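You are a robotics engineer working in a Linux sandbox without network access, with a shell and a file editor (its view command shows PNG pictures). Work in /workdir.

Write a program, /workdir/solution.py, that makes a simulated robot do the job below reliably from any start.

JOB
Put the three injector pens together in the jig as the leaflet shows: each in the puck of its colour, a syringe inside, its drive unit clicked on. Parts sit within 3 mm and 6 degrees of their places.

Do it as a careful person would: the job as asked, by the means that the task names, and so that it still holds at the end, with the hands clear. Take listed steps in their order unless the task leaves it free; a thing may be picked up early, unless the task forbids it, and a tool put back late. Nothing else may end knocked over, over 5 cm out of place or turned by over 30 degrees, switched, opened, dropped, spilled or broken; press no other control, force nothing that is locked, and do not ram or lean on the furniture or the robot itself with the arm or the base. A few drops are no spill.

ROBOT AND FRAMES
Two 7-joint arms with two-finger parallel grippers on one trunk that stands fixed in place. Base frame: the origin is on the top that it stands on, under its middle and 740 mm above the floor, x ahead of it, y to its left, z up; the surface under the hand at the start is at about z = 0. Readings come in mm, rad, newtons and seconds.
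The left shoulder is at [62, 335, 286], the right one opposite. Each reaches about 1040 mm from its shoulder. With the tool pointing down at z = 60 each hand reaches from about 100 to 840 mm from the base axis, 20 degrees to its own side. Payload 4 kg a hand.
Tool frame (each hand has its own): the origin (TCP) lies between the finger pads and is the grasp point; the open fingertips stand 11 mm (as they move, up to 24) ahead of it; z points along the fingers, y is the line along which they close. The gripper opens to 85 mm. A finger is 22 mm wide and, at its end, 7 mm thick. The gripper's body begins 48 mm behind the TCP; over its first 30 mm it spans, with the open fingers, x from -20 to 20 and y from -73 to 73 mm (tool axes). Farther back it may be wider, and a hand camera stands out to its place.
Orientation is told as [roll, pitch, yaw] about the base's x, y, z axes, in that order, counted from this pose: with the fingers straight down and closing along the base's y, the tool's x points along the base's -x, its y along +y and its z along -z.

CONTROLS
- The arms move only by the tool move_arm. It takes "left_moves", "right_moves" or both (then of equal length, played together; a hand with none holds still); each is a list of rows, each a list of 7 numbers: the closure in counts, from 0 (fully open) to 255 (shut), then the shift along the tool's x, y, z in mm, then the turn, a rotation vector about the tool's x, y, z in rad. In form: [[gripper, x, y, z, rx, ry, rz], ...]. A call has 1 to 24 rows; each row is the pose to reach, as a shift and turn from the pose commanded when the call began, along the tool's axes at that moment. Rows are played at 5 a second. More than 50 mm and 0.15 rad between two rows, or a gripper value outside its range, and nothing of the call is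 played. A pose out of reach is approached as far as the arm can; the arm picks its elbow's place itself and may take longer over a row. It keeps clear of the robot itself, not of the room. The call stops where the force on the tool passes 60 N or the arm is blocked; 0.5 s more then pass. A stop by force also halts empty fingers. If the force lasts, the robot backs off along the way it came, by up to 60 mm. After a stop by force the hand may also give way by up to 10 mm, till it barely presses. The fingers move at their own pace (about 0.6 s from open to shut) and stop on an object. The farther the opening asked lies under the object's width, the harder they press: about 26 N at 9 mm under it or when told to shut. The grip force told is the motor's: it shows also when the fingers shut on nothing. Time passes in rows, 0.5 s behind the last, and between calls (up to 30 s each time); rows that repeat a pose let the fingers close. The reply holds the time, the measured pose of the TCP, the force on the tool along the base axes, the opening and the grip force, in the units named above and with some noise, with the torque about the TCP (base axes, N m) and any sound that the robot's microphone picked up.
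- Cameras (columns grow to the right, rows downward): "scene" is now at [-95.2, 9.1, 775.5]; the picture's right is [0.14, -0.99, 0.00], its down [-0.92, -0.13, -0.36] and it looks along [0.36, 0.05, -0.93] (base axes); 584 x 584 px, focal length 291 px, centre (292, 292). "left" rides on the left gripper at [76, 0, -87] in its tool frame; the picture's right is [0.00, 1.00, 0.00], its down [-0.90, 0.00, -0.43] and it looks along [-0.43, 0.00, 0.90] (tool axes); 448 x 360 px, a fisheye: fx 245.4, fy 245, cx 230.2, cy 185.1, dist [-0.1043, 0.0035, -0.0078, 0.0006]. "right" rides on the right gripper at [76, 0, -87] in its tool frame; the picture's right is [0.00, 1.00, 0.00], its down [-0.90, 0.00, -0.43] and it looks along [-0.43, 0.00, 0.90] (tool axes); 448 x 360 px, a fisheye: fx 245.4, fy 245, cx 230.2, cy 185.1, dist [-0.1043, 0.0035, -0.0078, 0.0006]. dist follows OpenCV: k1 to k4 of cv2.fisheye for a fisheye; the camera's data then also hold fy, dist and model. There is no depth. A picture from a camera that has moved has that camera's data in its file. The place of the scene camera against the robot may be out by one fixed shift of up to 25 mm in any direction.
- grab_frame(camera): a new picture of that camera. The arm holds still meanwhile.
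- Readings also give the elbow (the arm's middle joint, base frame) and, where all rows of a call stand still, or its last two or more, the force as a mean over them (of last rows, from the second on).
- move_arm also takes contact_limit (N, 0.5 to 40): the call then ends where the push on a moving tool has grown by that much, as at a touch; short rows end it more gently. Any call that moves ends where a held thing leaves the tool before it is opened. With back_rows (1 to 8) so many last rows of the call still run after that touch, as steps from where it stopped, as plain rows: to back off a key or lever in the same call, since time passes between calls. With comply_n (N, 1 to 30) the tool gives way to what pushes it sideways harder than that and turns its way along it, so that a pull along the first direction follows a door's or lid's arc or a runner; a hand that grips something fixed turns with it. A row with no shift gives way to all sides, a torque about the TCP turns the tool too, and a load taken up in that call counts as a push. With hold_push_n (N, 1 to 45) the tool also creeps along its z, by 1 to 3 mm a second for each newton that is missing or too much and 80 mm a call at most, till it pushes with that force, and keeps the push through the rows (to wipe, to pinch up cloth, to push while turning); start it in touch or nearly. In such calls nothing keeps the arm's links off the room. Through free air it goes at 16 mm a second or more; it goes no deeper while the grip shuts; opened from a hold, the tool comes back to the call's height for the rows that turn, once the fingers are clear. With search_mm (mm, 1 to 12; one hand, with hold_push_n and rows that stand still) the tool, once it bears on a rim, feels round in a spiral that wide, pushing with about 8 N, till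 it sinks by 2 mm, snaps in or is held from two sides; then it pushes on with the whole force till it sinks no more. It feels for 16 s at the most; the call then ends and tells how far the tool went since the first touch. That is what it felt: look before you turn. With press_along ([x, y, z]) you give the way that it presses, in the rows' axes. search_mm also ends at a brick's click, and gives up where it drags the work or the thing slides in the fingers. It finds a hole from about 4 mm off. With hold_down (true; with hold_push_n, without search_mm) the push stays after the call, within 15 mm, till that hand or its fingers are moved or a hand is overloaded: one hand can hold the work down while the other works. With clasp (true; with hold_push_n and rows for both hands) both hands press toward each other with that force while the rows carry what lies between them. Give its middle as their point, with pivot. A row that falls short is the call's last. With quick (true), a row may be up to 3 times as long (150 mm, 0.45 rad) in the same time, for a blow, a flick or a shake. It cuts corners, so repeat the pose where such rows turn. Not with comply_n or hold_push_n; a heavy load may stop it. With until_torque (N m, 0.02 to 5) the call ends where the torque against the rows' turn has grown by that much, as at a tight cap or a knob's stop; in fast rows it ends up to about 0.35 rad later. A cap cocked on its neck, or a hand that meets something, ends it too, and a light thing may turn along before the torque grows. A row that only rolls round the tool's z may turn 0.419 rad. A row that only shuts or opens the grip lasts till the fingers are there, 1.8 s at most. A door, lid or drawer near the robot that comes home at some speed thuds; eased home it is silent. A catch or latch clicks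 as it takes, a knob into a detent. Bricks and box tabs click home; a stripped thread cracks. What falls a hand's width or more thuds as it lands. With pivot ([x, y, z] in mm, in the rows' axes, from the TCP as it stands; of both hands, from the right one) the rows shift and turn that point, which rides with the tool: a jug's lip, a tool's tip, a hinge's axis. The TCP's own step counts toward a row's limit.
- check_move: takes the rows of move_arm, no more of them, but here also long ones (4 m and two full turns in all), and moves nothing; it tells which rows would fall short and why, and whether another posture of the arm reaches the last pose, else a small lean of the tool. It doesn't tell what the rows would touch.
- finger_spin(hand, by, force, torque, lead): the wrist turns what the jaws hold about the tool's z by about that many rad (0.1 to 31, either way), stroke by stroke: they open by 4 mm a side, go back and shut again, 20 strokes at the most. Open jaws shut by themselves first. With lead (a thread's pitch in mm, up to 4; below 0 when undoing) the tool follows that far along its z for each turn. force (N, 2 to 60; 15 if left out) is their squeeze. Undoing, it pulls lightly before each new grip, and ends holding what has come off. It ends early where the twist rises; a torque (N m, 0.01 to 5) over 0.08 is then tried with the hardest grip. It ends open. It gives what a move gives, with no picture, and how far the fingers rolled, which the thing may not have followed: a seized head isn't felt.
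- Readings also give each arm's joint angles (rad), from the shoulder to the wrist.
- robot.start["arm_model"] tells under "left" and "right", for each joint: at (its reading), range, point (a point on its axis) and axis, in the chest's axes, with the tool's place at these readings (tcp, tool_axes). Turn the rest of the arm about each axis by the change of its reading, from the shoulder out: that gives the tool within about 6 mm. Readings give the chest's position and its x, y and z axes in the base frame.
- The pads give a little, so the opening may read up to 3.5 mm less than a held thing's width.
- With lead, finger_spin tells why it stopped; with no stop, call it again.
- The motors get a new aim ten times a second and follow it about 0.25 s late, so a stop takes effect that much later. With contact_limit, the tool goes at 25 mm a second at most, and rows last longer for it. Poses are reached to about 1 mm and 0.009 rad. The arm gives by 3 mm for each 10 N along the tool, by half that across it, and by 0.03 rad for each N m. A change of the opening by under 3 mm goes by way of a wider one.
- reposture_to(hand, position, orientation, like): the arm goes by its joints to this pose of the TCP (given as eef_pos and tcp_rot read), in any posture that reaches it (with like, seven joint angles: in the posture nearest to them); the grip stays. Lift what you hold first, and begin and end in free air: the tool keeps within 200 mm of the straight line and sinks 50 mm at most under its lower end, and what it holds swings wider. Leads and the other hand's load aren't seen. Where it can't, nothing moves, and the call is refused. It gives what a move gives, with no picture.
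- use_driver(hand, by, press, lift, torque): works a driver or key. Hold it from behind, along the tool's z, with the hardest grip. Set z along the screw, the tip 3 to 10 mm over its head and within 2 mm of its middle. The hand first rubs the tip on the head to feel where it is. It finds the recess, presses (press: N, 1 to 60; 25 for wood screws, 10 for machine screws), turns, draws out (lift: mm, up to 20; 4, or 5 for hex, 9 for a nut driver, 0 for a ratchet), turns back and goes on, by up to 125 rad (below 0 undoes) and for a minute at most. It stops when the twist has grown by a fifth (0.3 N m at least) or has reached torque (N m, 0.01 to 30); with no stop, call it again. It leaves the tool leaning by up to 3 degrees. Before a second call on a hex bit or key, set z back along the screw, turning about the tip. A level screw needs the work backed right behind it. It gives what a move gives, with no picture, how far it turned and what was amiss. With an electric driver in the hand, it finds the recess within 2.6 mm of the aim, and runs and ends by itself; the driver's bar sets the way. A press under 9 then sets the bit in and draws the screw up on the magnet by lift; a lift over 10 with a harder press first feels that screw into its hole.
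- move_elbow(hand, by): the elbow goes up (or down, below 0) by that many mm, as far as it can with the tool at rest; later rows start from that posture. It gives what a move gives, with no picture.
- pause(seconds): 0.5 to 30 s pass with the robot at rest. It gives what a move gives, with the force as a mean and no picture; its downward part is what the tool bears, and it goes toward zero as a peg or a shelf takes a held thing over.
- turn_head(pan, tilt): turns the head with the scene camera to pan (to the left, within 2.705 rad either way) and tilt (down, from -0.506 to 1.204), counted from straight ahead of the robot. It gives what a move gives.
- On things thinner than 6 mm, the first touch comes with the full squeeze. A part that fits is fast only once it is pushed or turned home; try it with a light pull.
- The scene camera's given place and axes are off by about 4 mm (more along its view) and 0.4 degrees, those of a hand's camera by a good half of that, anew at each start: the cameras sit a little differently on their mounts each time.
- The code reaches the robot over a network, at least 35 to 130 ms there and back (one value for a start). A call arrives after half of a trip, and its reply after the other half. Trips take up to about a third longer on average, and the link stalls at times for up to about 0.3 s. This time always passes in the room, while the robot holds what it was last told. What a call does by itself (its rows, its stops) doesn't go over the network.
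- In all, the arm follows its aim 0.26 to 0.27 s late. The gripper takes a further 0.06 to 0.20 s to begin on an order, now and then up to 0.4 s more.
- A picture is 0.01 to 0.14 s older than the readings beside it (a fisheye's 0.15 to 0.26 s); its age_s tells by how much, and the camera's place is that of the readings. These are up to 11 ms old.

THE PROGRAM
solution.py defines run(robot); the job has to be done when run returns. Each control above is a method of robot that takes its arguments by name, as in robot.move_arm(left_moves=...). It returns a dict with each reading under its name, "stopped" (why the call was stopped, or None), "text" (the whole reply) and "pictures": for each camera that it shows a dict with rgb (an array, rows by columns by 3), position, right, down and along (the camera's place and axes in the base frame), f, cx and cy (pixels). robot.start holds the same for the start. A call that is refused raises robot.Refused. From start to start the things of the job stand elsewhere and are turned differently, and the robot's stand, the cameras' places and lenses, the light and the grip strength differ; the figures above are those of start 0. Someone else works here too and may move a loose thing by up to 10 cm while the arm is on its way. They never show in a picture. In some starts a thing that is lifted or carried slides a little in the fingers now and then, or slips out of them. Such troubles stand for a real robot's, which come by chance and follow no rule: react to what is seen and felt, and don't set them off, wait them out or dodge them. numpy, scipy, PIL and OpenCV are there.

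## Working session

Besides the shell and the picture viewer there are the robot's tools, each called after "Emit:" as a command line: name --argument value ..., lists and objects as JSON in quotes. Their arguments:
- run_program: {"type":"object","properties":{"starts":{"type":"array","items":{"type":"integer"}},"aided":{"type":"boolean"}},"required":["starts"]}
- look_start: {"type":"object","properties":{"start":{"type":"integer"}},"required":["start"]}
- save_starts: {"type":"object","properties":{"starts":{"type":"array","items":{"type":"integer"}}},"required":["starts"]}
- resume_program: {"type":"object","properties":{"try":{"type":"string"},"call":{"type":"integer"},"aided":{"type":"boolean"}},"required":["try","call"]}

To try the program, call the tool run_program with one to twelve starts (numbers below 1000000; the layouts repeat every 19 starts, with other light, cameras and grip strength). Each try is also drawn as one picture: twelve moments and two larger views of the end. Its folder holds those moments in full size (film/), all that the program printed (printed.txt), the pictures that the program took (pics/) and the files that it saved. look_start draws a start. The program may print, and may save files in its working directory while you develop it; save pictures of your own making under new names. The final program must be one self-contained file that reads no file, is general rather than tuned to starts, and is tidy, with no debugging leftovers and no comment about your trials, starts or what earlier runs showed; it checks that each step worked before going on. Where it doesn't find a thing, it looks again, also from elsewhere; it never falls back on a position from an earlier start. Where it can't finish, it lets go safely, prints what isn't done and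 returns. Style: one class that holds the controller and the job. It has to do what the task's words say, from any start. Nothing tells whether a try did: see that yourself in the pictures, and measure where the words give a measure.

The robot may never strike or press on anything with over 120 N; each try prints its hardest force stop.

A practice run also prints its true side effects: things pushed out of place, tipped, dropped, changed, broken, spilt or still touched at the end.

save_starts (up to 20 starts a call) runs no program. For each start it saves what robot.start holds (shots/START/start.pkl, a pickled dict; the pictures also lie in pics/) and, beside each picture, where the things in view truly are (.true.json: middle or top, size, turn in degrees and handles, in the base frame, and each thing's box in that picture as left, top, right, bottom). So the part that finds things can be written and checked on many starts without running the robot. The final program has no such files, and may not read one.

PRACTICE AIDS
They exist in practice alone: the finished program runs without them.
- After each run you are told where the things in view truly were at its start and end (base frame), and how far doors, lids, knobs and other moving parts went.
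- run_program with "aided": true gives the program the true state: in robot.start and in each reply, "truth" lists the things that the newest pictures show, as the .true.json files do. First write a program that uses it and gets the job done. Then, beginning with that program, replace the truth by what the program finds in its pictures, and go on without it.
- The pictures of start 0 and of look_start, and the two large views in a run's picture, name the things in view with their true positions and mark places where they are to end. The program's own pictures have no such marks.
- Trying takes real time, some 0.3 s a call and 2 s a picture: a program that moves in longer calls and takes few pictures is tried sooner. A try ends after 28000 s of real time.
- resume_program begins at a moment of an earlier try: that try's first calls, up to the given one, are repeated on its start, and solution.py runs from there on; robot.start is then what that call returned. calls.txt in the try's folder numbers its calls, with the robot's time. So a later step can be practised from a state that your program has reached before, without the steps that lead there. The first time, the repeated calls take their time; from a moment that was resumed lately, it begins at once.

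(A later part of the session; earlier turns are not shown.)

```bash
cd /workdir; cat src/p3*; cat src/p4*
```

```text
    # ------------------------------------------------------------------ planning

    def spheres(self):
        """The hand, with what it holds, as spheres in the tool frame."""
        if not self.held:
            return hand_spheres(self.gap)
        part, radius = self.held, RADIUS[self.held.kind]
        along = np.linspace(radius, LENGTH[part.kind] - radius, 7)
        return np.vstack([hand_spheres(2 * radius), np.c_[part.foot + np.outer(along, part.axis), [radius] * 7]])

    def clearance(self, places, axes, spheres, skip=None):
        """The least distance of the spheres from the things around, for each pose of the tool.

        The small spheres of the fingers may come close to a surface from above, where a touch is
        felt and does no harm, so that height counts many times over for them.
        """
        points = np.float32(places[:, None] + spheres[:, :3] @ np.swapaxes(axes, -1, -2))
        radii, z = spheres[:, 3], points[..., 2]
        gaps = [(-1000.0, z)]  # for each thing: how far beside it, and how far above it
        rods = [(part.foot, part.axis * LENGTH[part.kind], RADIUS[part.kind])
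                for part in (*self.pucks.values(), *self.holders, *self.loose, *self.fitted.values())
                if part is not skip]
        rods += [(place * (1, 1, 0), 700 * UP, 60) for place in (0 * UP, *SHOULDER.values())]
        for foot, rod, radius in rods:
            offset, flat = points[..., :2] - np.float32(foot[:2]), np.float32(rod[:2])
            share = np.clip(offset @ flat / (flat @ flat), 0, 1) if norm(flat) > 10 else np.float32(rod[2] > 0)
            top = foot[2] + share * rod[2] + radius * norm(flat) / norm(rod)
            gaps.append((norm(offset - share[..., None] * flat) - radius, z - top))
        for centre, yaw, half, top in self.slabs:
            gaps.append(((abs((points - centre) @ frame(yaw))[..., :2] - half).max(-1), z - top))
        if self.leaflet:
            gaps.append((self.before_leaflet(points), z - LEAFLET.height))
        distances = [np.hypot(np.maximum(beside, 0), np.maximum(above, 0)) + np.minimum(np.maximum(beside, above), 0)
                     + 13 * (radii <= 4) * np.maximum(above - radii, 0) for beside, above in gaps]
        return (np.min(distances, axis=0) - radii).min(-1)

    def before_leaflet(self, points):
        """How far the points are in front of the leaning leaflet, or beside it."""
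        x, y, z = np.moveaxis((points - self.leaflet.foot) @ frame(self.leaflet.yaw, LEAFLET.lean), -1, 0)
        return np.maximum(-x, abs(y) - LEAFLET.half_width)

    def overreach(self, places, axes, spheres):
        """How much too close to the wall the spheres come, for each pose of the tool."""
        return (places[:, :1] + axes[:, 0] @ spheres[:, :3].T + spheres[:, 3]).max(1) - self.wall

    def strain(self, places, axes, gap, skip=None):
        """For each hand, the cost of these poses: little room in the arm, or little room around."""
        spheres = hand_spheres(gap)
        clear = np.minimum(self.clearance(places, axes, spheres, skip), -self.overreach(places, axes, spheres))
        costs = {}
        for hand in SIDE:
            lifted = places + UP * np.maximum(215 - places[:, 2:], 0)
            room = np.minimum(joints(hand, places, axes)[1], joints(hand, lifted, axes)[1])
            costs[hand] = (3 * np.maximum(1 - room, 0) ** 2 + 8 * np.maximum(1 - clear / 18, 0) ** 2
                           + BLOCKED * ((room < 0) | (clear < 1.5 + 2 * self.unease[hand] * self.random.random()))
                           + self.unease[hand] * self.random.random(len(places)))
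        return costs

    @staticmethod
    def grip(part, pitch, along, contact, **more):
        """The part in the tool frame: pitched about the closing line, that point of it at `contact`."""
        axis = np.array([np.sin(pitch), 0, -np.cos(pitch)])
        return changed(part, foot=contact - along * axis, axis=axis, holder=None, contact=contact, pitch=pitch, **more)

    def corner_grip(self, part, pitch, along, bite, gap, cost):
        """A grip in which the fingertips' corner reaches past the part's axis by that share of its radius."""
        radius = RADIUS[part.kind]
        inward, tip = np.sign(pitch) * np.array([np.cos(pitch), 0, np.sin(pitch)]), fingertip(min(2 * radius, gap))
        corner, farthest = np.array([11 * np.sin(2 * pitch), 0, tip]), 11 * abs(inward[0]) + tip * inward[2]
        contact = corner + inward * (farthest - bite * radius - corner @ inward)
        return self.grip(part, pitch, along, contact, width=2 * radius, gap=gap, cost=cost + abs(along - 50) / 10)

    def grips(self, part):
        """Ways to hold the part: deep between the pads or, where the table is in the way, by their corner."""
        width = 2 * RADIUS[part.kind]
        if part.axis[2] > 0.95:
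            along, depth, width = (79.3, 7, 2 * FLANGE) if part.kind == "syringe" else (60, 5, width)
            return [self.grip(part, pitch, along, depth * UP, width=width, gap=width + spare, cost=5 * abs(pitch) + 2 * pitch + cost)
                    for pitch in np.radians(np.arange(-45, 46, 15)) for spare, cost in ((20, 0), (9, 2))]
        pitches = np.radians(np.outer((1, -1), (42, 52, 70, 90, 110, 130, 15, 30))).T.ravel()
        deep = [self.grip(part, pitch, 60, 7 * UP, width=width, gap=width + 14, cost=0) for pitch in pitches]
        return deep + [self.corner_grip(part, pitch, along, bite, width + spare, 1 + 8 * (0.88 - bite) + cost)
                       for pitch in pitches[:-4] for along in (50, 62, 36) for bite in (0.88, 0.6)
                       for spare, cost in ((14, 0), (7, 2))]

    def takes(self, part, grip, skip=None):
        """The tool's poses that grip the part in this way, and their costs for each hand."""
        axes = frame(bearing(part.axis), np.arccos(np.clip(part.axis[2], -1, 1))) @ tool(YAWS, grip.pitch)
        axes = axes[(axes[:, 2, 2] < -0.5) & (abs(axes[:, 2, 1]) < 0.55)]
        if not len(axes):
            return None
        places = part.foot - axes @ grip.foot
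        costs = self.strain(places, axes, grip.gap, skip or part)
        return places, axes, {hand: cost + 5 * abs(axes[:, 2, 1]) for hand, cost in costs.items()}

    @staticmethod
    def release_height(grip, goal):
        """The lowest that the foot can go at an upright goal with the fingers above its rim."""
        corners = np.array([[x, 0, fingertip(grip.width)] for x in (-11, 11)])
        return max(goal.place[2], goal.rim + 2 - ((corners - grip.foot) @ grip.axis).min())

    def puts(self, grip, goals, skip=None):
        """The tool's poses that bring the gripped part to one of the goals, and their costs."""
        places, axes, extra = [], [], []
        for goal in goals:
            if goal.upright:
                turns = tool(YAWS) @ turn(swing(grip.axis, -UP))
                places.append([*goal.place[:2], self.release_height(grip, goal)] - turns @ grip.foot)
            else:
                turns = tool(YAWS, np.clip(grip.pitch - np.copysign(np.pi / 2, grip.pitch), -0.9, 0.9))
                rise = abs(turns[0, 2] @ grip.axis)
                height = rise * LENGTH[grip.kind] / 2 + np.sqrt(1 - rise ** 2) * (RADIUS[grip.kind] + 1)
                places.append(goal.place + UP * height - turns @ middle(grip))
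            axes.append(turns)
            extra.append(goal.cost + BLOCKED * (turns[:, 2, 2] > -0.5) + 6 * np.maximum(turns[:, 2, 2] + 0.75, 0))
        places, axes = np.concatenate(places), np.concatenate(axes)
        costs = self.strain(places, axes, grip.gap, skip)
        return places, axes, {hand: cost + np.concatenate(extra) for hand, cost in costs.items()}

    def plan(self, part, grips, goals=(), limit=BLOCKED):
        """The easiest of these grips that can take the part to one of the goals, or None if all cost too much."""
        best = Record(cost=limit)
        for grip in sorted(grips, key=lambda grip: grip.cost):
            takes = self.takes(part, grip) if grip.cost < best.cost else None
            if not takes or grip.cost + min(cost.min() for cost in takes[2].values()) > best.cost:
                continue
            put_costs = self.puts(grip, goals, part)[2] if goals else dict.fromkeys(SIDE, 0)
            for hand, costs in takes[2].items():
                roll = joints(hand, *takes[:2])[0][:, 6]
                costs = costs + grip.cost + np.min(put_costs[hand]) + 0.1 * abs(roll) + self.unease[hand] + (hand != self.hand)
                index = costs.argmin()
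                if costs[index] < best.cost:
                    best = Record(cost=costs[index], hand=hand, grip=grip, place=takes[0][index], axes=takes[1][index])
        return best if best.cost < limit else None

    def plan_rake(self, part):
        """How to set the fingertips astride a fallen part and draw it to where it can be gripped, or None."""
        radius, length = RADIUS[part.kind], LENGTH[part.kind]
        plan = self.plan(part, [self.corner_grip(part, pitch, length / 2 + along, -0.8, 1.2 * radius, abs(np.cos(pitch)))
                                for pitch in np.radians((90, -90, 65, -65, 115, -115)) for along in (0, 12, -12, 24, -24)])
        if not plan:
            return None
        body = np.c_[plan.grip.foot + np.outer(np.linspace(radius, length - radius, 7), plan.grip.axis), [radius - 1.2] * 7]
        spheres = np.vstack([hand_spheres(plan.grip.gap), body])
        grips = [self.corner_grip(part, pitch, 50, 0.6, 2 * radius + 14, 0) for pitch in np.radians((90, -45, 70, -70))]

        def passable(shift):
            places = plan.place + np.outer((0.25, 0.5, 0.75, 1), shift) + UP
            return self.clearance(places, np.array([plan.axes] * 4), spheres, part).min() > 0

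        def trouble(shift):
            takes = filter(None, (self.takes(changed(part, foot=part.foot + shift), grip, part) for grip in grips))
            return sum(min(12, *map(np.min, take[2].values())) for take in takes) + norm(shift) / 60 + 2 * self.random.random()

        shifts = list(filter(passable, (way * distance for way in level(YAWS[::3]) for distance in (30, 55, 90))))
        if not shifts:
            return None
        plan.shift = min(shifts, key=trouble)
        plan.gain = trouble(0 * UP) - trouble(plan.shift)
        return plan

    def plan_put(self, goals):
        """The easiest pose of the working hand that has the held part at one of the goals."""
        places, axes, costs = self.puts(self.held, goals)
        roll = joints(self.hand, places, axes)[0][:, 6]
        index = (costs[self.hand] + 0.2 * abs(roll - self.reading("joint angles")[6])).argmin()
        if costs[self.hand][index] >= BLOCKED:
            raise RuntimeError(f"no way to put the {self.held.kind} down")
        return places[index], axes[index]

    def free_spots(self, part, upright):
        """Goals on the open table, away from the pucks."""
        places = TABLE[76:400:6, 56:180:6].reshape(-1, 3)
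        axes = np.broadcast_to(np.eye(3), (len(places), 3, 3))
        flat = np.c_[40 * level(YAWS[::3]) + 6 * UP, [5.0] * 12]
        bare = self.clearance(places, axes, flat, part) > 0
        space = self.clearance(places, axes, np.array([[0, 0, 100, 50.0]]), part)
        from_jig = np.min([norm((places - puck.foot)[:, :2]) for puck in self.pucks.values()], axis=0)
        costs = 20 * ~bare + np.maximum(45 - space, 0) / 8 + np.maximum(120 - from_jig, 0) / 10
        costs += (norm(places - (300, 0, 0)) + norm(places - part.foot)) / 300 + sum(self.unease.values()) * self.random.random(len(places))
        goals = []
        for _ in range(3):
            index = costs.argmin()
            goals.append(Record(place=places[index], upright=upright, rim=0, cost=costs[index]))
            costs[norm(places - places[index]) < 90] = np.inf
        return goals

    def viewpoints(self, target, distances):
        """Poses from which the working hand's camera sees the target, spread round it."""
        azimuth = bearing(target - SHOULDER[self.hand])
        for distance, about in zip(distances, np.linspace(5.1, 1.2, len(distances))):
            offsets, extras = (grid.ravel() for grid in np.meshgrid(np.linspace(-0.6, 0.6, 7), (0, 40, 80)))
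            axes = tool(azimuth + SIDE[self.hand] * (about + offsets))
            places = target - axes @ LENS - (axes @ GAZE) * (distance + extras[:, None])
            costs = self.strain(places, axes, 0.0)[self.hand] + abs(offsets) + extras / 30
            if costs.min() < BLOCKED:
                yield places[costs.argmin()], axes[costs.argmin()]

    # ------------------------------------------------------------------ seeing

    def look(self):
        """A view from the working hand: colours relative to the table, and where the hand hides it."""
        picture = self.robot.grab_frame(camera=self.hand)["pictures"][self.hand]
        axes = np.array([picture[name] for name in ("right", "down", "along")], float).T
        view = Record(told=(np.array(picture["position"], float), turn(rotvec(axes))), hand=self.pose(),
                      focal=np.float32([picture["f"], picture["fy"]]),
                      centre=np.float32([picture["cx"], picture["cy"]]),
                      lens=np.float32([*picture["dist"][::-1], 1]))
        self.aim(view, self.mount.get(self.hand, np.zeros(6)))
        rgb = cv2.GaussianBlur(np.float32(picture["rgb"]), (0, 0), 0.6)
        rows, columns = rgb.shape[:2]
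        free = cv2.circle(np.zeros((rows, columns), np.float32), (columns // 2, rows // 2), 216, 1, -1)
        place, axes = view.hand
        spheres = hand_spheres(self.reading("finger_gap"))
        spheres = spheres[spheres[:, 2] > -90]
        centres = place + spheres[:, :3] @ axes.T
        sizes = 1.3 * spheres[:, 3] * view.focal[0] / norm(centres - view.place) + 3
        discs = np.int32(project(view, centres)[:, None] + sizes[:, None, None] * level(YAWS[::3])[:, :2])
        links = [discs[(spheres[:, 2] < -15) & (side * spheres[:, 1] > 0)].reshape(-1, 2) for side in (1, -1)]
        for shape in (*discs, *links):
            cv2.fillConvexPoly(free, cv2.convexHull(shape), 0)
        ground = sample(np.dstack([cv2.blur(rgb, (5, 5)), free]), project(view, TABLE[::3, ::3])).reshape(-1, 4)
        ground = ground[(ground[:, 3] > 0.99) & (TABLE[::3, ::3, 0].ravel() < self.wall), :3]
        if len(ground) < 50:
            ground = rgb[free > 0]
        by_blueness = ground[np.argsort((ground[:, 2] + 8) / (ground[:, 0] + 8))]
        table = np.median(by_blueness[len(ground) // 2:], axis=0)
        view.image = np.dstack([rgb / np.maximum(table, 10), free])
        return view

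    def look_from(self, poses):
        views = []
        for pose in poses:
            self.travel(*pose)
            views.append(self.look())
        return views

    def look_round(self, target):
        """Close views of a place from all sides, with the hand that reaches it best."""
        self.use(max(SIDE, key=lambda hand: joints(hand, target + 150 * UP, tool(YAWS))[1].max() + 0.2 * (hand == self.hand)))
        self.gap = 0.0
        return self.look_from(self.viewpoints(target, (225, 225, 225)))

    def look_at_jig(self):
        self.gap = 0.0
        centre = np.mean([puck.foot for puck in self.pucks.values()], axis=0) + UP * LENGTH["puck"]
        return self.look_from(self.viewpoints(centre, (250, 215, 290, 215)))

    @staticmethod
    def aim(view, mount):
        """Correct a view's camera pose by a shift and a turn along its own axes."""
        place, axes = view.told
        view.place, view.axes = place + axes @ mount[:3], axes @ turn(mount[3:])

    @staticmethod
    def without(view, parts, margin=1.5):
        """The view with what these parts cover left out."""
        free = view.image[..., 3].copy()
        for part in parts:
            ring = (RADIUS[part.kind] + margin) * level(YAWS[::3]) @ turn(swing(UP, part.axis)).T
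            ends = np.vstack([part.foot + part.axis * along + ring for along in (0, LENGTH[part.kind])])
            cv2.fillConvexPoly(free, cv2.convexHull(np.int32(project(view, ends).round())), 0)
        return changed(view, image=np.dstack([view.image[..., :3], free]))

    @staticmethod
    def nearest(views, point, count=6):
        """The nearest of the views that show this point; all of them if none does."""
        showing = [view for view in views if sample(view.image, project(view, point[None, None]))[0, 0, 3] > 0.99]
        return sorted(showing or views, key=lambda view: norm(view.place - point))[:count]

    @staticmethod
    def score(part, feet, axes, views, reach=0.8):
        """How well the views show the part at each of these poses.

        The pictures are probed either side of the outline, at `reach` mm and a little farther.
        A sharp edge counts, as do the line's shading and the right material on its inner side.
        """
        model = OUTLINE[part.kind]
        looks = np.float32([LOOK[part.colour if name == "colour" else name] for name in model.materials])
        heights = model.points[:, 2]
        total, weight = np.zeros(len(feet)), np.full(len(feet), 4.0)
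        for view in views:
            toward = view.place - feet
            above = (toward * axes).sum(-1, keepdims=True)
            facing = unit(toward - above * axes)
            basis = np.float32(np.stack([facing, np.cross(axes, facing), axes], 1))
            points = np.float32(feet)[:, None] + model.points @ basis
            pixels = project(view, points)
            along = project(view, points + model.tangents @ basis) - pixels
            scale = np.float32(view.focal[0] / norm(toward - axes * LENGTH[part.kind] / 2))[:, None]
            across = unit(along[..., ::-1] * np.float32([-1, 1]))
            near, far = np.maximum(reach * scale, 1), np.maximum(max(reach, 2.2) * scale, 2)
            probes = np.array([sample(view.image, pixels + across * way[..., None]) for way in (-far, -near, near, far)])
            deep, inner, outer, beyond = tones(probes)
            shown = (probes[..., 3].min(0) > 0.99) & (model.ends * (above - heights) >= 0) & (heights >= HIDDEN[part.holder])
            shown = shown * np.minimum(norm(along) / scale, 1)
            step, wide = norm((probes[1] - probes[2])[..., :3]), norm((probes[0] - probes[3])[..., :3])
            cues = step / (step + 0.4) - 0.6 * wide / (wide + 0.8)
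            cues += model.shading[:, 0] * np.tanh(5 * (inner - outer)[..., 0])
            cues += model.shading[:, 1] * np.tanh(4 * (inner + outer - deep - beyond)[..., 0])
            cues += (0.1 + 0.2 * reach) * (likeness(deep, looks) - 0.5 * likeness(beyond, looks))
            total += (shown * cues).sum(1)
            weight += shown.sum(1)
        return total / weight

    def refine(self, part, views, freedom, stiffness=0.0, rounds=10):
        """A copy of the part at the best pose nearby, found by a shrinking random search.

        Each row of `freedom` is one way in which it may differ: a shift of the foot and of the top.
        A holder is fitted along with the part, but does not count toward its score.
        """
        views = self.nearest(views, middle(part))
        ends = np.concatenate([part.foot, part.foot + part.axis * LENGTH[part.kind]])
        bodies = [part, changed(part, kind=part.holder, holder=None)] if part.holder else [part]

        def poses(steps):
            foot, top = np.split(ends + steps @ freedom, 2, axis=-1)
            axis = unit(top - foot)
            return (foot + top - axis * LENGTH[part.kind]) / 2, axis

        mean, cover = np.zeros(len(freedom)), np.eye(len(freedom))
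        for reach in np.geomspace(min(np.abs(freedom).max(), 0.4 * RADIUS[part.kind], 4.0), 0.7, rounds):
            steps = self.random.multivariate_normal(mean, cover, 30 * len(freedom))
            scores = sum(self.score(body, *poses(steps), views, reach) for body in bodies) - stiffness * (steps ** 2).sum(1)
            best = steps[np.argsort(-scores)[:len(steps) // 6]]
            cover = 0.25 * cover + 0.75 * (best - mean).T @ (best - mean) / len(best)
            mean = best.mean(0)
        foot, axis = poses(mean[None])
        return changed(part, foot=foot[0], axis=axis[0], score=self.score(part, foot, axis, views)[0])

    def has_its_colour(self, part, views):
        """Whether the views show the part's coloured stretch, or a standing syringe's flange."""
        if not part.colour and part.axis[2] < 1:
            return True
        core = part.foot + np.outer(np.linspace(*BAND[part.kind], 12), part.axis)
        look, shares = np.float32(LOOK[part.colour or "flange"]), []
        for view in self.nearest(views, core[6]):
            seen = sample(view.image, project(view, core[None] + 8 * unit(view.place - core[6])))
            shares.append(np.sort(likeness(tones(seen), look) * seen[..., 3])[0, -3])
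        return np.percentile(shares, 75) > 0.3

    def banding(self, syringe, views):
        """How much darker and less green the syringe's cap and stopper look than its glass."""
        along = np.arange(2.0, 79.0)
        rubber = (along < 24) | (abs(along - 66.5) < 5.5)
        core = syringe.foot + np.outer(along, syringe.axis)
        seen = np.mean([tones(sample(view.image, project(view, core[None])))[0] for view in self.nearest(views, core[38])], axis=0)
        return (seen[rubber].mean(0) - seen[~rubber].mean(0)) @ (-1, 3, 3)

    def stand(self, part, views):
        """The part fitted as standing upright on, or in, whatever is below it."""
        place = middle(part) * (1, 1, 0)
        place[2] = max([0] + [top for centre, yaw, half, top in self.slabs
                              if (abs((place - centre) @ frame(yaw))[:2] - half).max() < 4])
        holder = next((holder.kind for holder in (*self.pucks.values(), *self.holders)
                       if holder.kind in HIDDEN and norm(holder.foot - place) < 9), None)
        return self.refine(changed(part, foot=place, axis=UP, holder=holder), views, 3 * SLIDING)

    def fit_freely(self, part, views, spread, stiffness=0.0):
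        """The part fitted in all five ways in which it can differ."""
        across = turn(swing(UP, part.axis)).T[:2]
        freedom = np.vstack([np.c_[across, 0 * across], np.c_[0 * across, across], np.tile(part.axis, 2)])
        fitted = self.refine(part, views, spread * freedom, stiffness, rounds=12)
        if part.kind == "syringe":
            fitted.score += 0.25 * np.clip(self.banding(fitted, views) - 0.2, -0.3, 0.2)
        return self.stand(fitted, views) if fitted.axis[2] > 0.99 and fitted.foot[2] < 20 else fitted

    def measure(self, part, views):
        """The part fitted anew to close views, in the ways in which a resting part can differ."""
        if part.axis[2] < 1:
            return self.fit_freely(part, views + self.nearest(self.views, middle(part), 3), 1.5, 0.001)
        return self.refine(part, views, 3 * SLIDING)

    def measure_held(self, views):
        """Find how the held part now sits in the fingers, in which it may slide and swivel. Tells if it is seen."""
        if not self.holding():
            raise RuntimeError("the fingers are empty")
        views = [changed(view, place=(view.place - view.hand[0]) @ view.hand[1], axes=view.hand[1].T @ view.axes,
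                         image=np.dstack([view.image[..., :3], np.ones_like(view.image[..., 3])])) for view in views]
        part = self.held
        slides, swivels = (grid.ravel() for grid in np.meshgrid(np.linspace(-24, 24, 33), np.linspace(-0.6, 0.6, 61)))
        turns = turn(np.outer(swivels, Y))
        feet = part.contact + turns @ (part.foot - part.contact) + slides[:, None] * (turns @ part.axis)
        doubt = abs(slides) / 400 + np.minimum(abs(swivels) * (0.5 if part.firm else 0.1), 0.1)
        index = (self.score(part, feet, turns @ part.axis, views, 1.3) - doubt).argmax()
        part = changed(part, foot=feet[index], axis=turns[index] @ part.axis, firm=True)
        sideways = np.cross(Y, part.axis)
        ends = part.foot + np.outer((0, LENGTH[part.kind]), part.axis) - part.contact
        freedom = [np.tile(shift, 2) for shift in (1.5 * part.axis, 0.6 * sideways, 0.4 * Y)]
        freedom += [np.cross(0.015 * spin, ends).ravel() for spin in (Y, sideways)]
        part = self.refine(part, views, np.array(freedom), 0.003)
        if part.score > SEEN / 2:
            self.held = part
        return part.score > SEEN / 2

    def neck_is_open(self, shell, views):
        """Whether a shell's neck shows as a bright ring round a hole, which a syringe's flange covers."""
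        top, contrasts = shell.foot + UP * (LENGTH["shell"] + 0.5), []
        for view in sorted(self.nearest(views, top), key=lambda view: -unit(view.place - top)[2])[:3]:
            shell = self.refine(shell, [view], SLIDING, rounds=5)
            rings = shell.foot + UP * (LENGTH["shell"] + 0.5) + np.array([2.0, 3.8, 7.2])[:, None, None] * level(YAWS)
            brightness = tones(sample(view.image, project(view, rings)))[..., 0]
            contrasts.append(np.median(brightness[2]) - brightness[:2].mean())
        return np.median(contrasts) > 0.1
```

```bash
cd /workdir; cat src/p5*
```

```text
    # ------------------------------------------------------------------ finding

    @staticmethod
    def spread(view, heights, paint):
        """Maps of the table at these heights: what `paint` makes of a view, and whether it shows the place."""
        size, coarse, free = TABLE.shape[1::-1], cv2.resize(TABLE, None, fx=0.25, fy=0.25), view.image[..., 3:]
        layers = np.float32(np.dstack([paint(tones(view.image)), np.ones_like(free)]) * free)
        return np.array([sample(layers, cv2.resize(project(view, coarse + UP * z), size)) for z in heights])

    def merge(self, views, heights, paint):
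        """The mean of the views' maps. It fades where few of them show the place."""
        total = sum(self.spread(view, heights, paint) for view in views)
        return total[..., :-1] / (total[..., -1:] + 0.4)

    def change_maps(self, views, heights):
        """How much each place differs from the first survey, with each view held against the one most like it."""
        total = 0
        for view in views:
            before = min(self.first_views, default=changed(view, image=np.ones_like(view.image)),
                         key=lambda other: norm(other.place - view.place) + 100 * norm(other.axes - view.axes).max())
            now, then = (self.spread(seen, heights, lambda tone: tone) for seen in (view, before))
            total = total + (now - then * np.float32((1, 1, 1, 0))) * (now * then > 0.98)[..., 3:]
        return norm(total[..., :3] * (0.25, 1, 1)) / (total[..., 3] + 0.7)

    def colour_maps(self, views, heights, colour):
        """How much the views agree on finding this colour at each place and height."""
        maps = self.merge(views, heights, lambda tone: likeness(tone, np.float32(LOOK[colour])))
        return [votes[..., 0] * (self.before_leaflet(TABLE + UP * z) > 8) for votes, z in zip(maps, heights)]

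    @staticmethod
    def respond(votes, stencil, size, yaw):
        """How a map responds to a stencil, a function of two lengths, at each place."""
        x, y = np.meshgrid(*[np.arange(-size, size + 1, CELL)] * 2)
        return cv2.filter2D(votes, -1, np.float32(stencil(x * np.cos(yaw) + y * np.sin(yaw), y * np.cos(yaw) - x * np.sin(yaw))))

    @staticmethod
    def peaks(maps, count, apart):
        """The strongest separate peaks of a stack of table maps, as (layer, place)."""
        best, layer, found = np.max(maps, 0).ravel(), np.argmax(maps, 0).ravel(), []
        places = TABLE.reshape(-1, 3)
        for _ in range(count):
            index = best.argmax()
            found.append((layer[index], places[index]))
            best[norm(places - places[index]) < apart] = -np.inf
        return found

    def match(self, votes, stencil, size, yaws):
        """The place and the yaw at which a stencil fits a map best."""
        for _ in range(2):
            layer, place = self.peaks([self.respond(votes, stencil, size, yaw) for yaw in yaws], 1, 0)[0]
            yaw, yaws = yaws[layer], yaws[layer] + np.radians(np.arange(-4, 5))
        return place, yaw

    def find_leaflet(self, views):
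        """The leaflet's lower edge: paper behind a line of its width, and none before or beside it."""
        paper = self.merge(views, [0], lambda tone: np.clip((tone[..., 1] - tone[..., 2]) / 0.2, 0, 1) * (tone[..., 0] > -0.1))

        def edge(x, y):
            return (abs(x) < 14) * np.where(abs(y) < LEAFLET.half_width, np.sign(x), -1.0 * (x > 0))

        foot, yaw = self.match(paper[0, ..., 0], edge, 250, np.radians(np.arange(-18, 19, 6)))
        self.leaflet = Record(foot=foot, yaw=yaw)

    def find_wall(self, views):
        """The wall stands behind the leaflet, where the blue mat ends."""
        blue = self.merge(views, [0], lambda tone: tone[..., 1] - tone[..., 2] < 0.1)[0, ..., 0].sum(0)
        ahead = TABLE[0, 3:-3, 0]
        self.wall = ahead[((blue[:-6] - blue[6:]) * (ahead > self.leaflet.foot[0] + 120)).argmax()] - 20

    def find_boards(self, views):
        """The two dark boards with their holders, and the jig's plate under the pucks."""
        dark = self.merge(views, [BOARD], lambda tone: np.clip((tone[..., 1] - tone[..., 2]) / 0.1, 0, 1) * (tone[..., 0] < -0.2))
        dark = dark[0, ..., 0] * (self.before_leaflet(TABLE) > 0)
        first, _, last = feet = [puck.foot for puck in self.pucks.values()]
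        self.slabs, self.holders = [(np.mean(feet, axis=0), bearing(last - first), (136, 40), PLATE)], []
        for half, rows in BOARDS:
            def board(x, y):
                outside = np.maximum(abs(x) - half[0], abs(y) - half[1])
                return (outside < 12) * np.where(outside > -12, -np.sign(outside), 0.2)

            centre, yaw = self.match(dark, board, 145, np.radians(np.arange(0, 180, 6)))
            self.slabs.append((centre, yaw, half, BOARD))
            ways = [[upright(kind, None, centre + frame(yaw) @ (along, way * across, BOARD))
                     for kind, across in rows.items() for along in (-HOLDER_PITCH, 0, HOLDER_PITCH)] for way in (1, -1)]
            self.holders += max(ways, key=lambda holders: sum(self.refine(holder, views, 2 * SLIDING, rounds=4).score
                                                              for holder in holders if holder.kind in OUTLINE))
            dark[(abs((TABLE - centre) @ frame(yaw))[..., :2] < half).all(-1)] = 0

    def find_pucks(self, views):
        """Rough places of the pucks: the best ring of each colour at the height of their tops."""
        for colour in COLOURS:
            votes = self.colour_maps(views, [RIM["shell"]], colour)[0]
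            place, _ = self.match(votes, lambda x, y: abs(np.hypot(x, y) - 17) < 5.5, 25, [0])
            self.pucks[colour] = self.refine(upright("puck", colour, place + UP * PLATE), views, 3 * SLIDING)
            if self.pucks[colour].score < SEEN:
                raise RuntimeError(f"the {colour} puck is not seen")

    def calibrate(self, views):
        """Fit how the working hand's camera truly sits, and the pucks' places, to its views of the jig."""
        top, sightings = UP * LENGTH["puck"], []
        for view in views:
            for index, puck in enumerate(self.pucks.values()):
                rim = puck.foot + top + 26 * level(YAWS[::3])
                clear = sample(view.image, project(view, rim[None]))[..., 3].mean() > 0.8
                if clear and unit(view.place - puck.foot)[2] > 0.65:
                    seen = self.refine(puck, [view], 3 * SLIDING)
                    if seen.score > SEEN:
                        sightings.append((view, index, project(view, seen.foot + top)))
        if len(sightings) < 6:
            raise RuntimeError("too few clear sights of the pucks")
        usual = np.repeat([2.0, 0.004], 3)

        def misfit(x):
            feet = np.c_[x[6:].reshape(3, 2), [PLATE] * 3]
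            for view in views:
                self.aim(view, x[:6] * usual)
            errors = [project(view, feet[index] + top) - pixel for view, index, pixel in sightings]
            return np.concatenate([*errors, 0.12 * x[:6]])

        def slopes(x):
            return np.stack([(misfit(x + step) - misfit(x - step)) / 0.4 for step in 0.2 * np.eye(12)], 1)

        start = np.concatenate([np.zeros(6), *(puck.foot[:2] for puck in self.pucks.values())])
        fit = least_squares(misfit, start, slopes, loss="soft_l1", f_scale=0.2)
        self.mount[self.hand] = fit.x[:6] * usual
        for view in views:
            self.aim(view, self.mount[self.hand])
        for puck, place in zip(self.pucks.values(), fit.x[6:].reshape(3, 2)):
            puck.foot = np.array([*place, PLATE])

    def best_guess(self, part, along, axes, views):
        """A rough fit of a part that rests on something, with that point of its length where its foot is given."""
        feet = part.foot - axes * along
        lowest = feet[:, 2] + np.minimum(axes[:, 2], 0) * LENGTH[part.kind] - RADIUS[part.kind] * norm(axes[:, :2])
        feet[:, 2] -= lowest - np.clip(lowest, 0, BOARD)
        views = self.nearest(views, part.foot)
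        index = self.score(part, feet, axes, views, 0.4 * RADIUS[part.kind]).argmax()
        return self.refine(changed(part, foot=feet[index], axis=axes[index]), views, 4 * np.tile(np.eye(3), 2), rounds=4)

    def best_fits(self, guesses, views, count):
        """Full fits of the best guesses. What lies in the leaflet's face is one of its drawings."""
        def real(part):
            ends = part.foot + np.outer((0, LENGTH[part.kind]), part.axis)
            return self.before_leaflet(ends).min() > RADIUS[part.kind] - 4 and -3 < ends[:, 2].min() < 45

        guesses = sorted(filter(real, guesses), key=lambda guess: -guess.score)[:count]
        return list(filter(real, (self.fit_freely(guess, views, 2.5) for guess in guesses)))

    def find_coloured(self, kind, colour, views):
        """Fits of a shell or drive unit to the spots of its colour, however it may rest there."""
        heights = (11, 22, 38, 64, 75)
        maps = [cv2.GaussianBlur(votes, (0, 0), 2) for votes in self.colour_maps(views, heights, colour)]
        fallen = np.vstack([unit(level(YAWS) + rise * UP) for rise in (-0.5, -0.2, 0, 0.2, 0.5, 1)])
        guesses = [self.best_guess(upright(kind, colour, place + UP * heights[layer]), np.mean(BAND[kind]), axes, views)
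                   for layer, place in self.peaks(maps, 6, 20) for axes in (UP[None], fallen)]
        return self.best_fits(guesses, views, 2)

    def find_fallen_syringes(self, views):
        """Fits of a syringe to streaks of its size that were not there in the first survey."""
        def streak(x, y):
            return (abs(x) < 36) * ((abs(y) < 4) - 0.5 * (abs(abs(y) - 12) < 4))

        def new(part):
            return self.score(part, part.foot[None], part.axis[None], self.nearest(self.first_views, middle(part))) < 0.6 * part.score

        heights, yaws, maps, guesses = (6, 17), YAWS / 2, [], []
        on_mat = (TABLE[..., 0] < self.wall) & (abs(TABLE[..., 1] - self.slabs[0][0][1]) < MAT)
        for height, change in zip(heights, self.change_maps(views, heights)):
            within = on_mat & (self.before_leaflet(TABLE + UP * height) > 0)
            maps += [self.respond(np.minimum(change, 0.12) * within, streak, 40, yaw) for yaw in yaws]
        for layer, place in self.peaks(maps, 10, 30):
            height, way = heights[layer // len(yaws)], level(yaws[layer % len(yaws)])
            along, rise = (grid.reshape(-1, 1) for grid in np.meshgrid(np.arange(28, 53, 4), np.linspace(-0.3, 0.3, 5)))
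            guesses += [self.best_guess(upright("syringe", None, place + UP * height), along, unit(sign * way + rise * UP), views)
                        for sign in (1, -1)]
        return self.best_fits(filter(new, guesses), views, 5)

    def search(self, kind, colour, views):
        """Fits of such a part anywhere in the views, beside the things that are already found."""
        views = [self.without(view, [*self.pucks.values(), *self.fitted.values(), *self.loose]) for view in views]
        return self.find_coloured(kind, colour, views) if colour else self.find_fallen_syringes(views)

    def lacking(self, kind, colour):
        """How many parts of this kind and colour are neither fitted nor found."""
        return (1 if colour else 3) - sum((part.kind, part.colour) == (kind, colour) for part in (*self.fitted.values(), *self.loose))

    def adopt(self, fits):
        """Take the best of these fits for the parts that are lacking."""
        for part in sorted(fits, key=lambda part: -part.score):
            apart = all(norm(middle(part) - middle(other)) > 12 for other in (*self.fitted.values(), *self.loose))
            if apart and self.lacking(part.kind, part.colour) and self.has_its_colour(part, self.views):
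                self.loose.append(part)

    def check_pens(self):
        """See what is in the pucks. Gives the drive units that sit on their pens without having clicked."""
        known, self.fitted, unclicked = self.fitted, {}, []
        for colour, puck in self.pucks.items():
            shell, drive = (self.refine(seated(kind, puck), self.views, SLIDING, 0.002) for kind in ("shell", "drive"))
            capped = drive.score > SEEN and self.has_its_colour(drive, self.views)
            if capped or shell.score > SEEN:
                self.fitted["shell", colour] = seated("shell", puck) if capped else shell
                if capped or ("syringe", colour) in known or colour == self.pen and not self.neck_is_open(shell, self.views):
                    self.fitted["syringe", colour] = seated("syringe", puck)
            if capped and colour in self.clicked:
                self.fitted["drive", colour] = drive
            elif capped:
                unclicked.append(drive)
        return unclicked

    def find_parts(self, convincing):
        """Find all parts: in the pens, in the holders, where they last were, or else anywhere."""
        guesses = [upright(kind, colour, holder.foot) for kind, colour in SORTS for holder in self.holders
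                   if (kind, holder.kind) in (("shell", "cup"), ("syringe", "tube"))]
        fits = self.check_pens() + [self.measure(part, self.views) for part in self.loose]
        fits += [self.stand(guess, self.views) for guess in guesses if self.has_its_colour(guess, self.views)]
        self.loose = []
        self.adopt(part for part in fits if part.score > SURE)
        for sorts in (SORTS[:-1], SORTS[-1:]):
            fits += [part for sort in sorts if self.lacking(*sort) for part in self.search(*sort, self.views)]
            self.adopt(part for part in fits if (part.kind, part.colour) in sorts and convincing(part))

    def look_closer(self):
        """Look from all round at each part that lies or is hardly seen, and find the parts anew."""
        spots = []

        def examined(part):
            return any(norm(middle(part) - spot) < 45 for spot in spots)

        for _ in range(5):
            self.find_parts(lambda part: part.score > (SEEN if examined(part) else SEEN / 2))
            doubtful = [part for part in self.loose if (part.axis[2] < 1 or part.score < SURE) and not examined(part)]
            if not doubtful:
                break
            spots.append(middle(doubtful[0]))
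            self.views += self.look_round(spots[-1])
        self.loose = [part for part in self.loose if part.score > SEEN]

    def survey(self, again=False):
        """Look over the table and find everything.

        The second hand is spared if the first sees all. When looking again, both look, from other places.
        """
        stray = self.random.uniform((-50, 0, -0.4), (0, 50, 0.4)) * again
        self.views = []
        for hand in sorted(SIDE, key=lambda hand: hand != self.hand):
            if self.views and self.first_views and not again:
                self.find_parts(lambda part: part.score > SURE)
                if not any(self.lacking(*sort) for sort in SORTS):
                    break
            self.use(hand)
            self.gap = 0.0
            views = self.look_from(self.station(x + stray[0], y - np.sign(y) * stray[1], z, yaw + stray[2])
                                   for x, y, z, yaw in SURVEY)
            self.find_leaflet(self.views + views)
            self.find_wall(self.views + views)
            if not self.mount:
                self.find_pucks(views)
            views += self.look_at_jig()
            if hand not in self.mount:
                self.calibrate(views)
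            self.views += views
            self.find_boards(self.views)
        self.look_closer()
        self.first_views = self.first_views or [self.without(view, self.loose, 8.0) for view in self.views]
```

```bash
cd /workdir; cat src/p6*
```

```text
    # ------------------------------------------------------------------ handling

    def holding(self):
        return bool(self.held) and self.reading("finger_gap") > 4

    def foot_height(self):
        return carried(self.held, *self.pose()).foot[2]

    def upright_at(self, foot, axes):
        """The pose nearest to these axes in which the held part is upright with its foot there."""
        axes = turn(swing(axes @ self.held.axis, UP)) @ axes
        return foot - axes @ self.held.foot, axes

    def replace(self, part, by=None):
        self.loose = [other for other in self.loose if other is not part] + [by] * bool(by)
        return by

    def inspect(self, part):
        """Look at a fallen part from all round, and find how it lies."""
        self.views = self.look_round(middle(part))
        self.replace(part)
        fits = [self.fit_freely(guess, self.views, 2.5) for guess in (part, reversed_part(part))]
        fits += [fit for fit in self.search(part.kind, part.colour, self.views) if norm(middle(fit) - middle(part)) < 110]
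        seen = max(fits, key=lambda fit: fit.score)
        if seen.score < SEEN:
            raise RuntimeError(f"the {part.kind} is not where it seemed to be")
        return self.replace(part, seen)

    def reach_for(self, part, plan, beyond=0.0):
        """Bring the open fingers to the part, following it with the camera. Gives the part as last seen."""
        self.use(plan.hand)
        self.gap, grip, axes, views = plan.grip.gap, plan.grip, plan.axes, []
        self.travel(plan.place + UP * 60, axes)
        for far in (True, False):
            views.append(self.look())
            seen = self.measure(part, views)
            if seen.score < SEEN or norm(middle(seen) - middle(part)) > 7:
                raise RuntimeError(f"the {part.kind} is no longer where it was seen")
            part = self.replace(part, seen)
            axes = turn(swing(axes @ grip.axis, part.axis)) @ axes
            place = part.foot - axes @ grip.foot
            if far:
                self.line(place + UP * 45, axes)
            if far or norm(place - self.pose()[0]) > 0.8:
                if self.line(place + UP * beyond * far, axes, step=5, rest=1, contact_limit=3):
                    if self.pose()[0][2] - place[2] > 2.5:
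                        raise RuntimeError(f"the fingers met something on the way to the {part.kind}")
                    self.rise(1.0)
        return part

    def pick(self, part, plan):
        part, grip = self.reach_for(part, plan), plan.grip
        self.set_fingers(0.0)
        if not grip.width - 4 < self.reading("finger_gap") < grip.width + 5:
            self.set_fingers(grip.gap)
            raise RuntimeError(f"the fingers did not close on the {part.kind}")
        self.held = changed(grip, foot=in_tool(part, *self.pose()).foot * (1, 0, 1), firm=part.axis[2] == 1)
        self.replace(part)
        self.rise(45, step=9)

    def rake(self, part, plan):
        """Press lightly on a fallen part with the fingertips astride it, and draw it into the open."""
        part = self.reach_for(part, plan, 6.0)
        self.press(3)
        self.line(self.aimed[0] + plan.shift, step=4, hold_push_n=3, press_along=(-self.aimed[1][2]).tolist())
        self.rise(40, step=8)
        return self.replace(part, changed(part, foot=part.foot + plan.shift))

    def let_go(self):
        """Open the fingers, lift them off, and give the part's pose."""
        part = carried(self.held, *self.pose())
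        self.set_fingers(self.held.gap)
        self.held = None
        self.rise(60, step=15, rest=1)
        return Record(kind=part.kind, colour=part.colour, foot=part.foot, axis=part.axis, holder=None)

    def set_down(self, goals):
        """Stand or lay the held part on the open table."""
        place, axes = self.plan_put(goals)
        self.travel(place + UP * 70, axes)
        views = [self.look()]
        self.rise(-25, rest=1)
        self.measure_held(views + [self.look()])
        part = carried(self.held, place, axes)
        if goals[0].upright:
            place, axes = self.upright_at(part.foot * (1, 1, 0), axes)
        self.line(place + UP * 25, axes)
        if not self.line(place - UP * 15, step=4, contact_limit=2):
            raise RuntimeError(f"the {part.kind} did not come to rest on the table")
        part = self.let_go()
        part = self.stand(part, [self.look()]) if goals[0].upright else part
        self.loose.append(part)
        if goals[0].upright and part.score < SEEN:
            raise RuntimeError(f"the {part.kind} did not stay standing")
        return part

    def advance(self, part, seat=None, choosy=False):
        """Pick the part up for its seat, or else stand it in the open, lay it there or draw it there.

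        Gives the part as it then rests, or None once it is held. If choosy, easy moves come before all others.
        """
        if part.axis[2] < 1:
            part = self.inspect(part)
        lies, grips = part.axis[2] < 0.95, self.grips(part)
        options = [[seat]] if seat and not (lies and part.kind == "drive") else []
        options += [self.free_spots(part, upright) for upright in (True, False) if not (upright and part.kind == "syringe")]
        for limit in (EASY + 2 * max(self.unease.values()), BLOCKED)[not (choosy and lies):]:
            for goals in options:
                plan = self.plan(part, grips, goals, limit)
                if plan:
                    self.pick(part, plan)
                    return None if goals[0] is seat else self.set_down(goals)
            plan = self.plan_rake(part) if lies else None
            if plan and (plan.gain > 2 or limit == BLOCKED):
                return self.rake(part, plan)
        raise RuntimeError(f"no way to grip the {part.kind}")

    # ------------------------------------------------------------------ the job

    def seat(self, kind):
        """The goal of a part of this kind in the pen in work."""
        place = np.array([*self.pucks[self.pen].foot[:2], SEAT[kind]])
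        return Record(place=place, upright=True, rim=RIM[kind], cost=0)

    def view_of_rim(self, rim, axes, height):
        """A view with the held part so high over the rim, and so far back that it does not hide it."""
        place, axes = self.upright_at(rim + UP * height, axes)
        edges = np.array([self.held.foot + RADIUS[self.held.kind] * X, [11, 0, fingertip(0)]]) - LENS
        for _ in range(24):
            if bearing(((rim - place) @ axes - LENS)[::-2]) < bearing(edges[:, ::-2]).max() + 0.07:
                place = place - 5 * unit(axes[:, 0] * (1, 1, 0))
        if norm(place - self.aimed[0]) < 45 and norm(rotvec(axes @ self.aimed[1].T)) < 0.7:
            self.line(place, axes, rest=1)
        else:
            self.travel(place, axes)
        return self.look()

    def line_up(self, kind):
        """Bring the held part to its pen and measure both. Gives the pen's axis and the tool's axes, or None."""
        goal = self.seat(kind)
        base = self.pucks[self.pen] if kind == "shell" else self.fitted["shell", self.pen]
        _, axes = self.plan_put([goal])
        rim = np.array([*goal.place[:2], goal.rim])
        for _ in range(3):
            views = [self.view_of_rim(rim, axes, height) for height in (68, 45)]
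            axes = self.upright_at(rim, axes)[1]
            if not self.measure_held(views):
                return None
            if norm(self.upright_at(rim, axes)[1] - axes).max() < 0.08:
                break
        seen = self.measure(base, [self.without(view, [carried(self.held, *view.hand)]) for view in views])
        if seen.score < 0.7 * SEEN or norm((seen.foot - rim)[:2]) > 6:
            return None
        self.line(*self.upright_at(seen.foot * (1, 1, 0) + UP * (goal.rim + 25), axes), step=12)
        return seen.foot * (1, 1, 0), axes

    def put_shell_in(self, centre, axes):
        self.settle(*self.upright_at(centre + UP * (RIM["shell"] + 5), axes))
        self.line(*self.upright_at(centre + UP * (SEAT["shell"] - 3), axes), step=4, contact_limit=3)
        if self.foot_height() > SEAT["shell"] + 6:
            self.press(8, search_mm=4)
        return self.foot_height() < RIM["shell"] - 12

    def put_syringe_in(self, centre, axes):
        """Lower the syringe as far as the fingers allow, and a little to one side if it meets the rim."""
        depth, height = self.release_height(self.held, self.seat("syringe")), RIM["syringe"] + 5
        for offset in (0 * X, 1.8 * X, -1.8 * X, 1.8 * Y, -1.8 * Y):
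            spot = centre + axes @ offset * (1, 1, 0) * (1 if height > RIM["syringe"] else 0.6)
            self.settle(*self.upright_at(spot + UP * height, axes))
            self.line(*self.upright_at(spot + UP * depth, axes), step=5, contact_limit=2.5)
            if self.foot_height() < min(depth + 6, 72):
                return True
            height = self.foot_height() + 4
            self.rise(4)
        return False

    def put_drive_on(self, centre, axes):
        """Hook the tilted drive unit's bore over the neck, right it, and push it home."""
        rim = centre + UP * RIM["drive"]
        _, axes = self.upright_at(rim, axes)
        sides = level(YAWS[::3])
        turns = turn(0.49 * np.cross(UP, sides)) @ axes
        places = rim - turns @ self.held.foot
        side = sides[(self.strain(places, turns, 2 * RADIUS["drive"])[self.hand] + turns[:, 2, 2]).argmin()]
        lip = self.held.foot + BORE * side @ axes  # the low edge of the bore, in the tool frame

        def hooked(out, height, tilt):
            turned = turn(0.49 * tilt * np.cross(UP, side)) @ axes
            return rim + side * (NECK + out) + UP * height - turned @ lip, turned

        self.line(*hooked(4, 10, 1), rest=1)
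        self.line(*hooked(4, 10, 1))
        height = -3.5
        if self.line(*hooked(4, height, 1), step=3, contact_limit=2):
            place, turned = self.pose()
            height = (place + turned @ lip - rim)[2] + 0.6
        self.play([hooked(out, height, 1) for out in (2, 0, -1.5, -3)], rest=1, contact_limit=4)
        self.play([hooked(-3, height - (height + 3.5) * t, 1 - t) for t in np.arange(1, 11) / 10], rest=1, contact_limit=4)
        self.line(*hooked(0, -14, 0), step=2, contact_limit=4)
        if self.foot_height() > SEAT["drive"] + 7.5:
            return False
        for force in (16, 24, 32):
            self.press(force)
            if self.pen in self.clicked:
                break
        self.rise(force * 0.25)
        return self.pen in self.clicked or self.shell_follows()

    def shell_follows(self):
        """Try the drive unit with a short pull, and see whether the shell comes along."""
        self.rise(14, step=4, rest=1)
        shell = self.fitted["shell", self.pen]
        view = self.without(self.look(), [carried(self.held, *self.pose())])
        stayed, followed = self.score(shell, shell.foot + np.outer((0, 14), UP), np.array([UP, UP]), [view])
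        if followed > stayed:
            self.clicked.add(self.pen)
            self.rise(-15, step=3, contact_limit=4)
        return followed > stayed

    def confirm(self, part):
        """Check in a picture that a part which has been let go is in its place. Gives it as seen, or None."""
        if part.kind == "syringe":
            poses = self.viewpoints(part.foot + UP * LENGTH["syringe"], (180,) * 5)
            views = self.look_from(sorted(poses, key=lambda pose: norm(pose[1] - self.aimed[1]).max())[:1]) or [self.look()]
            return None if self.neck_is_open(self.measure(self.fitted["shell", self.pen], views), views) else part
        seen = self.measure(part, [self.look()])
        return seen if seen.score > SEEN and norm(seen.foot - part.foot) < 4 else None

    def fetch(self, kind):
        """Pick up the part of this kind for the pen in work, in a grip that can put it in."""
        parts = [part for part in self.loose if part.kind == kind and part.colour in (None, self.pen)]
        if not parts:
            raise RuntimeError(f"no {kind} is seen")
        part = min(parts, key=lambda part: (part.axis[2], part.foot[0]))
        for move in range(6):
            part = self.advance(part, self.seat(kind), choosy=move < 3)
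            if not part:
                return
        raise RuntimeError(f"no grip found that puts the {kind} in")

    def fit(self, kind):
        """Fit the part of this kind to the pen in work."""
        if (kind, self.pen) in self.fitted:
            return
        if kind != "shell":
            self.fit(STEPS[STEPS.index(kind) - 1])
        self.fetch(kind)
        put_in = {"shell": self.put_shell_in, "syringe": self.put_syringe_in, "drive": self.put_drive_on}[kind]
        for _ in range(5):
            lined_up = self.line_up(kind)
            if lined_up and put_in(*lined_up):
                break
            self.rise(max(RIM[kind] + 25 - self.foot_height(), 0), step=8)
            self.held.firm = self.held.firm and not lined_up
            self.unease[self.hand] += 0.7
        else:
            raise RuntimeError(f"the {kind} does not go in")
        self.let_go()
        part = self.confirm(seated(kind, self.pucks[self.pen]))
        if not part:
            raise RuntimeError(f"the {kind} is not seen in its place")
        self.fitted[kind, self.pen] = part

    def make_room(self):
        """Stand up the drive units that lie, and move away those that crowd a puck."""
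        for part in list(self.loose):
            crowds = min(norm((middle(part) - puck.foot)[:2]) for puck in self.pucks.values()) < 58
            if part.kind == "drive" and (crowds or part.axis[2] < 1):
                for move in range(5):
                    part = self.advance(part, choosy=move < 2)
                    if part.axis[2] == 1:
                        break

    def withdraw(self):
        """Take the hand up out of the way, with anything that it still holds set down on the table."""
        self.aimed = self.pose()
        if not self.holding():
            self.held, self.gap = None, max(self.gap, float(self.reading("finger_gap")))
        elif self.held.kind == "drive" and self.held.colour in self.clicked:
            self.let_go()
        self.rise(max(215 - self.aimed[0][2], 0), step=15)
        if self.held:
            self.set_down(self.free_spots(self.held, upright=self.held.kind != "syringe" and abs(self.held.pitch) < 1))

    def persist(self, step, *arguments, tries=6):
        """Do a step. After each mishap, get clear, survey the table and try again."""
        for attempt in range(tries):
            try:
                if self.unsure:
                    self.withdraw()
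                    self.survey(again=attempt > 1)
                self.unsure = False
                step(*arguments)
                self.unease = dict.fromkeys(SIDE, 0.0)
                return True
            except (RuntimeError, ValueError, self.robot.Refused) as mishap:
                print(f"Mishap: {mishap}")
                self.unsure = True
                self.unease[self.hand] += 1.0
        return False

    def begin(self):
        """Bring both arms to their waiting places and survey the table."""
        if self.first_views:
            return
        for hand in SIDE:
            self.hand = hand
            self.aimed = self.pose()
            self.unfold()
            self.park()
        self.survey()

    def review(self):
        """Look the pens over, and do again what is not as it was left."""
        done, self.views = list(self.fitted), self.look_at_jig()
        self.check_pens()
        if any(step not in self.fitted for step in done):
            self.survey()
            for kind, self.pen in done:
                self.fit(kind)

    def finish(self):
        """Leave both hands empty and clear."""
        self.withdraw()
        self.park()

    def assemble(self):
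        if self.persist(self.begin, tries=3):
            self.persist(self.make_room, tries=3)
            pens = list(COLOURS)
            for kind in STEPS:
                for self.pen in list(pens):
                    if not self.persist(self.fit, kind):
                        pens.remove(self.pen)
            self.persist(self.review, tries=2)
        for _ in range(3):
            self.unsure = False
            if self.persist(self.finish, tries=1):
                break
        missing = [f"{colour} {kind}" for kind in STEPS for colour in COLOURS if (kind, colour) not in self.fitted]
        print("Not fitted: " + ", ".join(missing) if missing else "All three pens are assembled.")


def run(robot):
    PenAssembler(robot).assemble()
```

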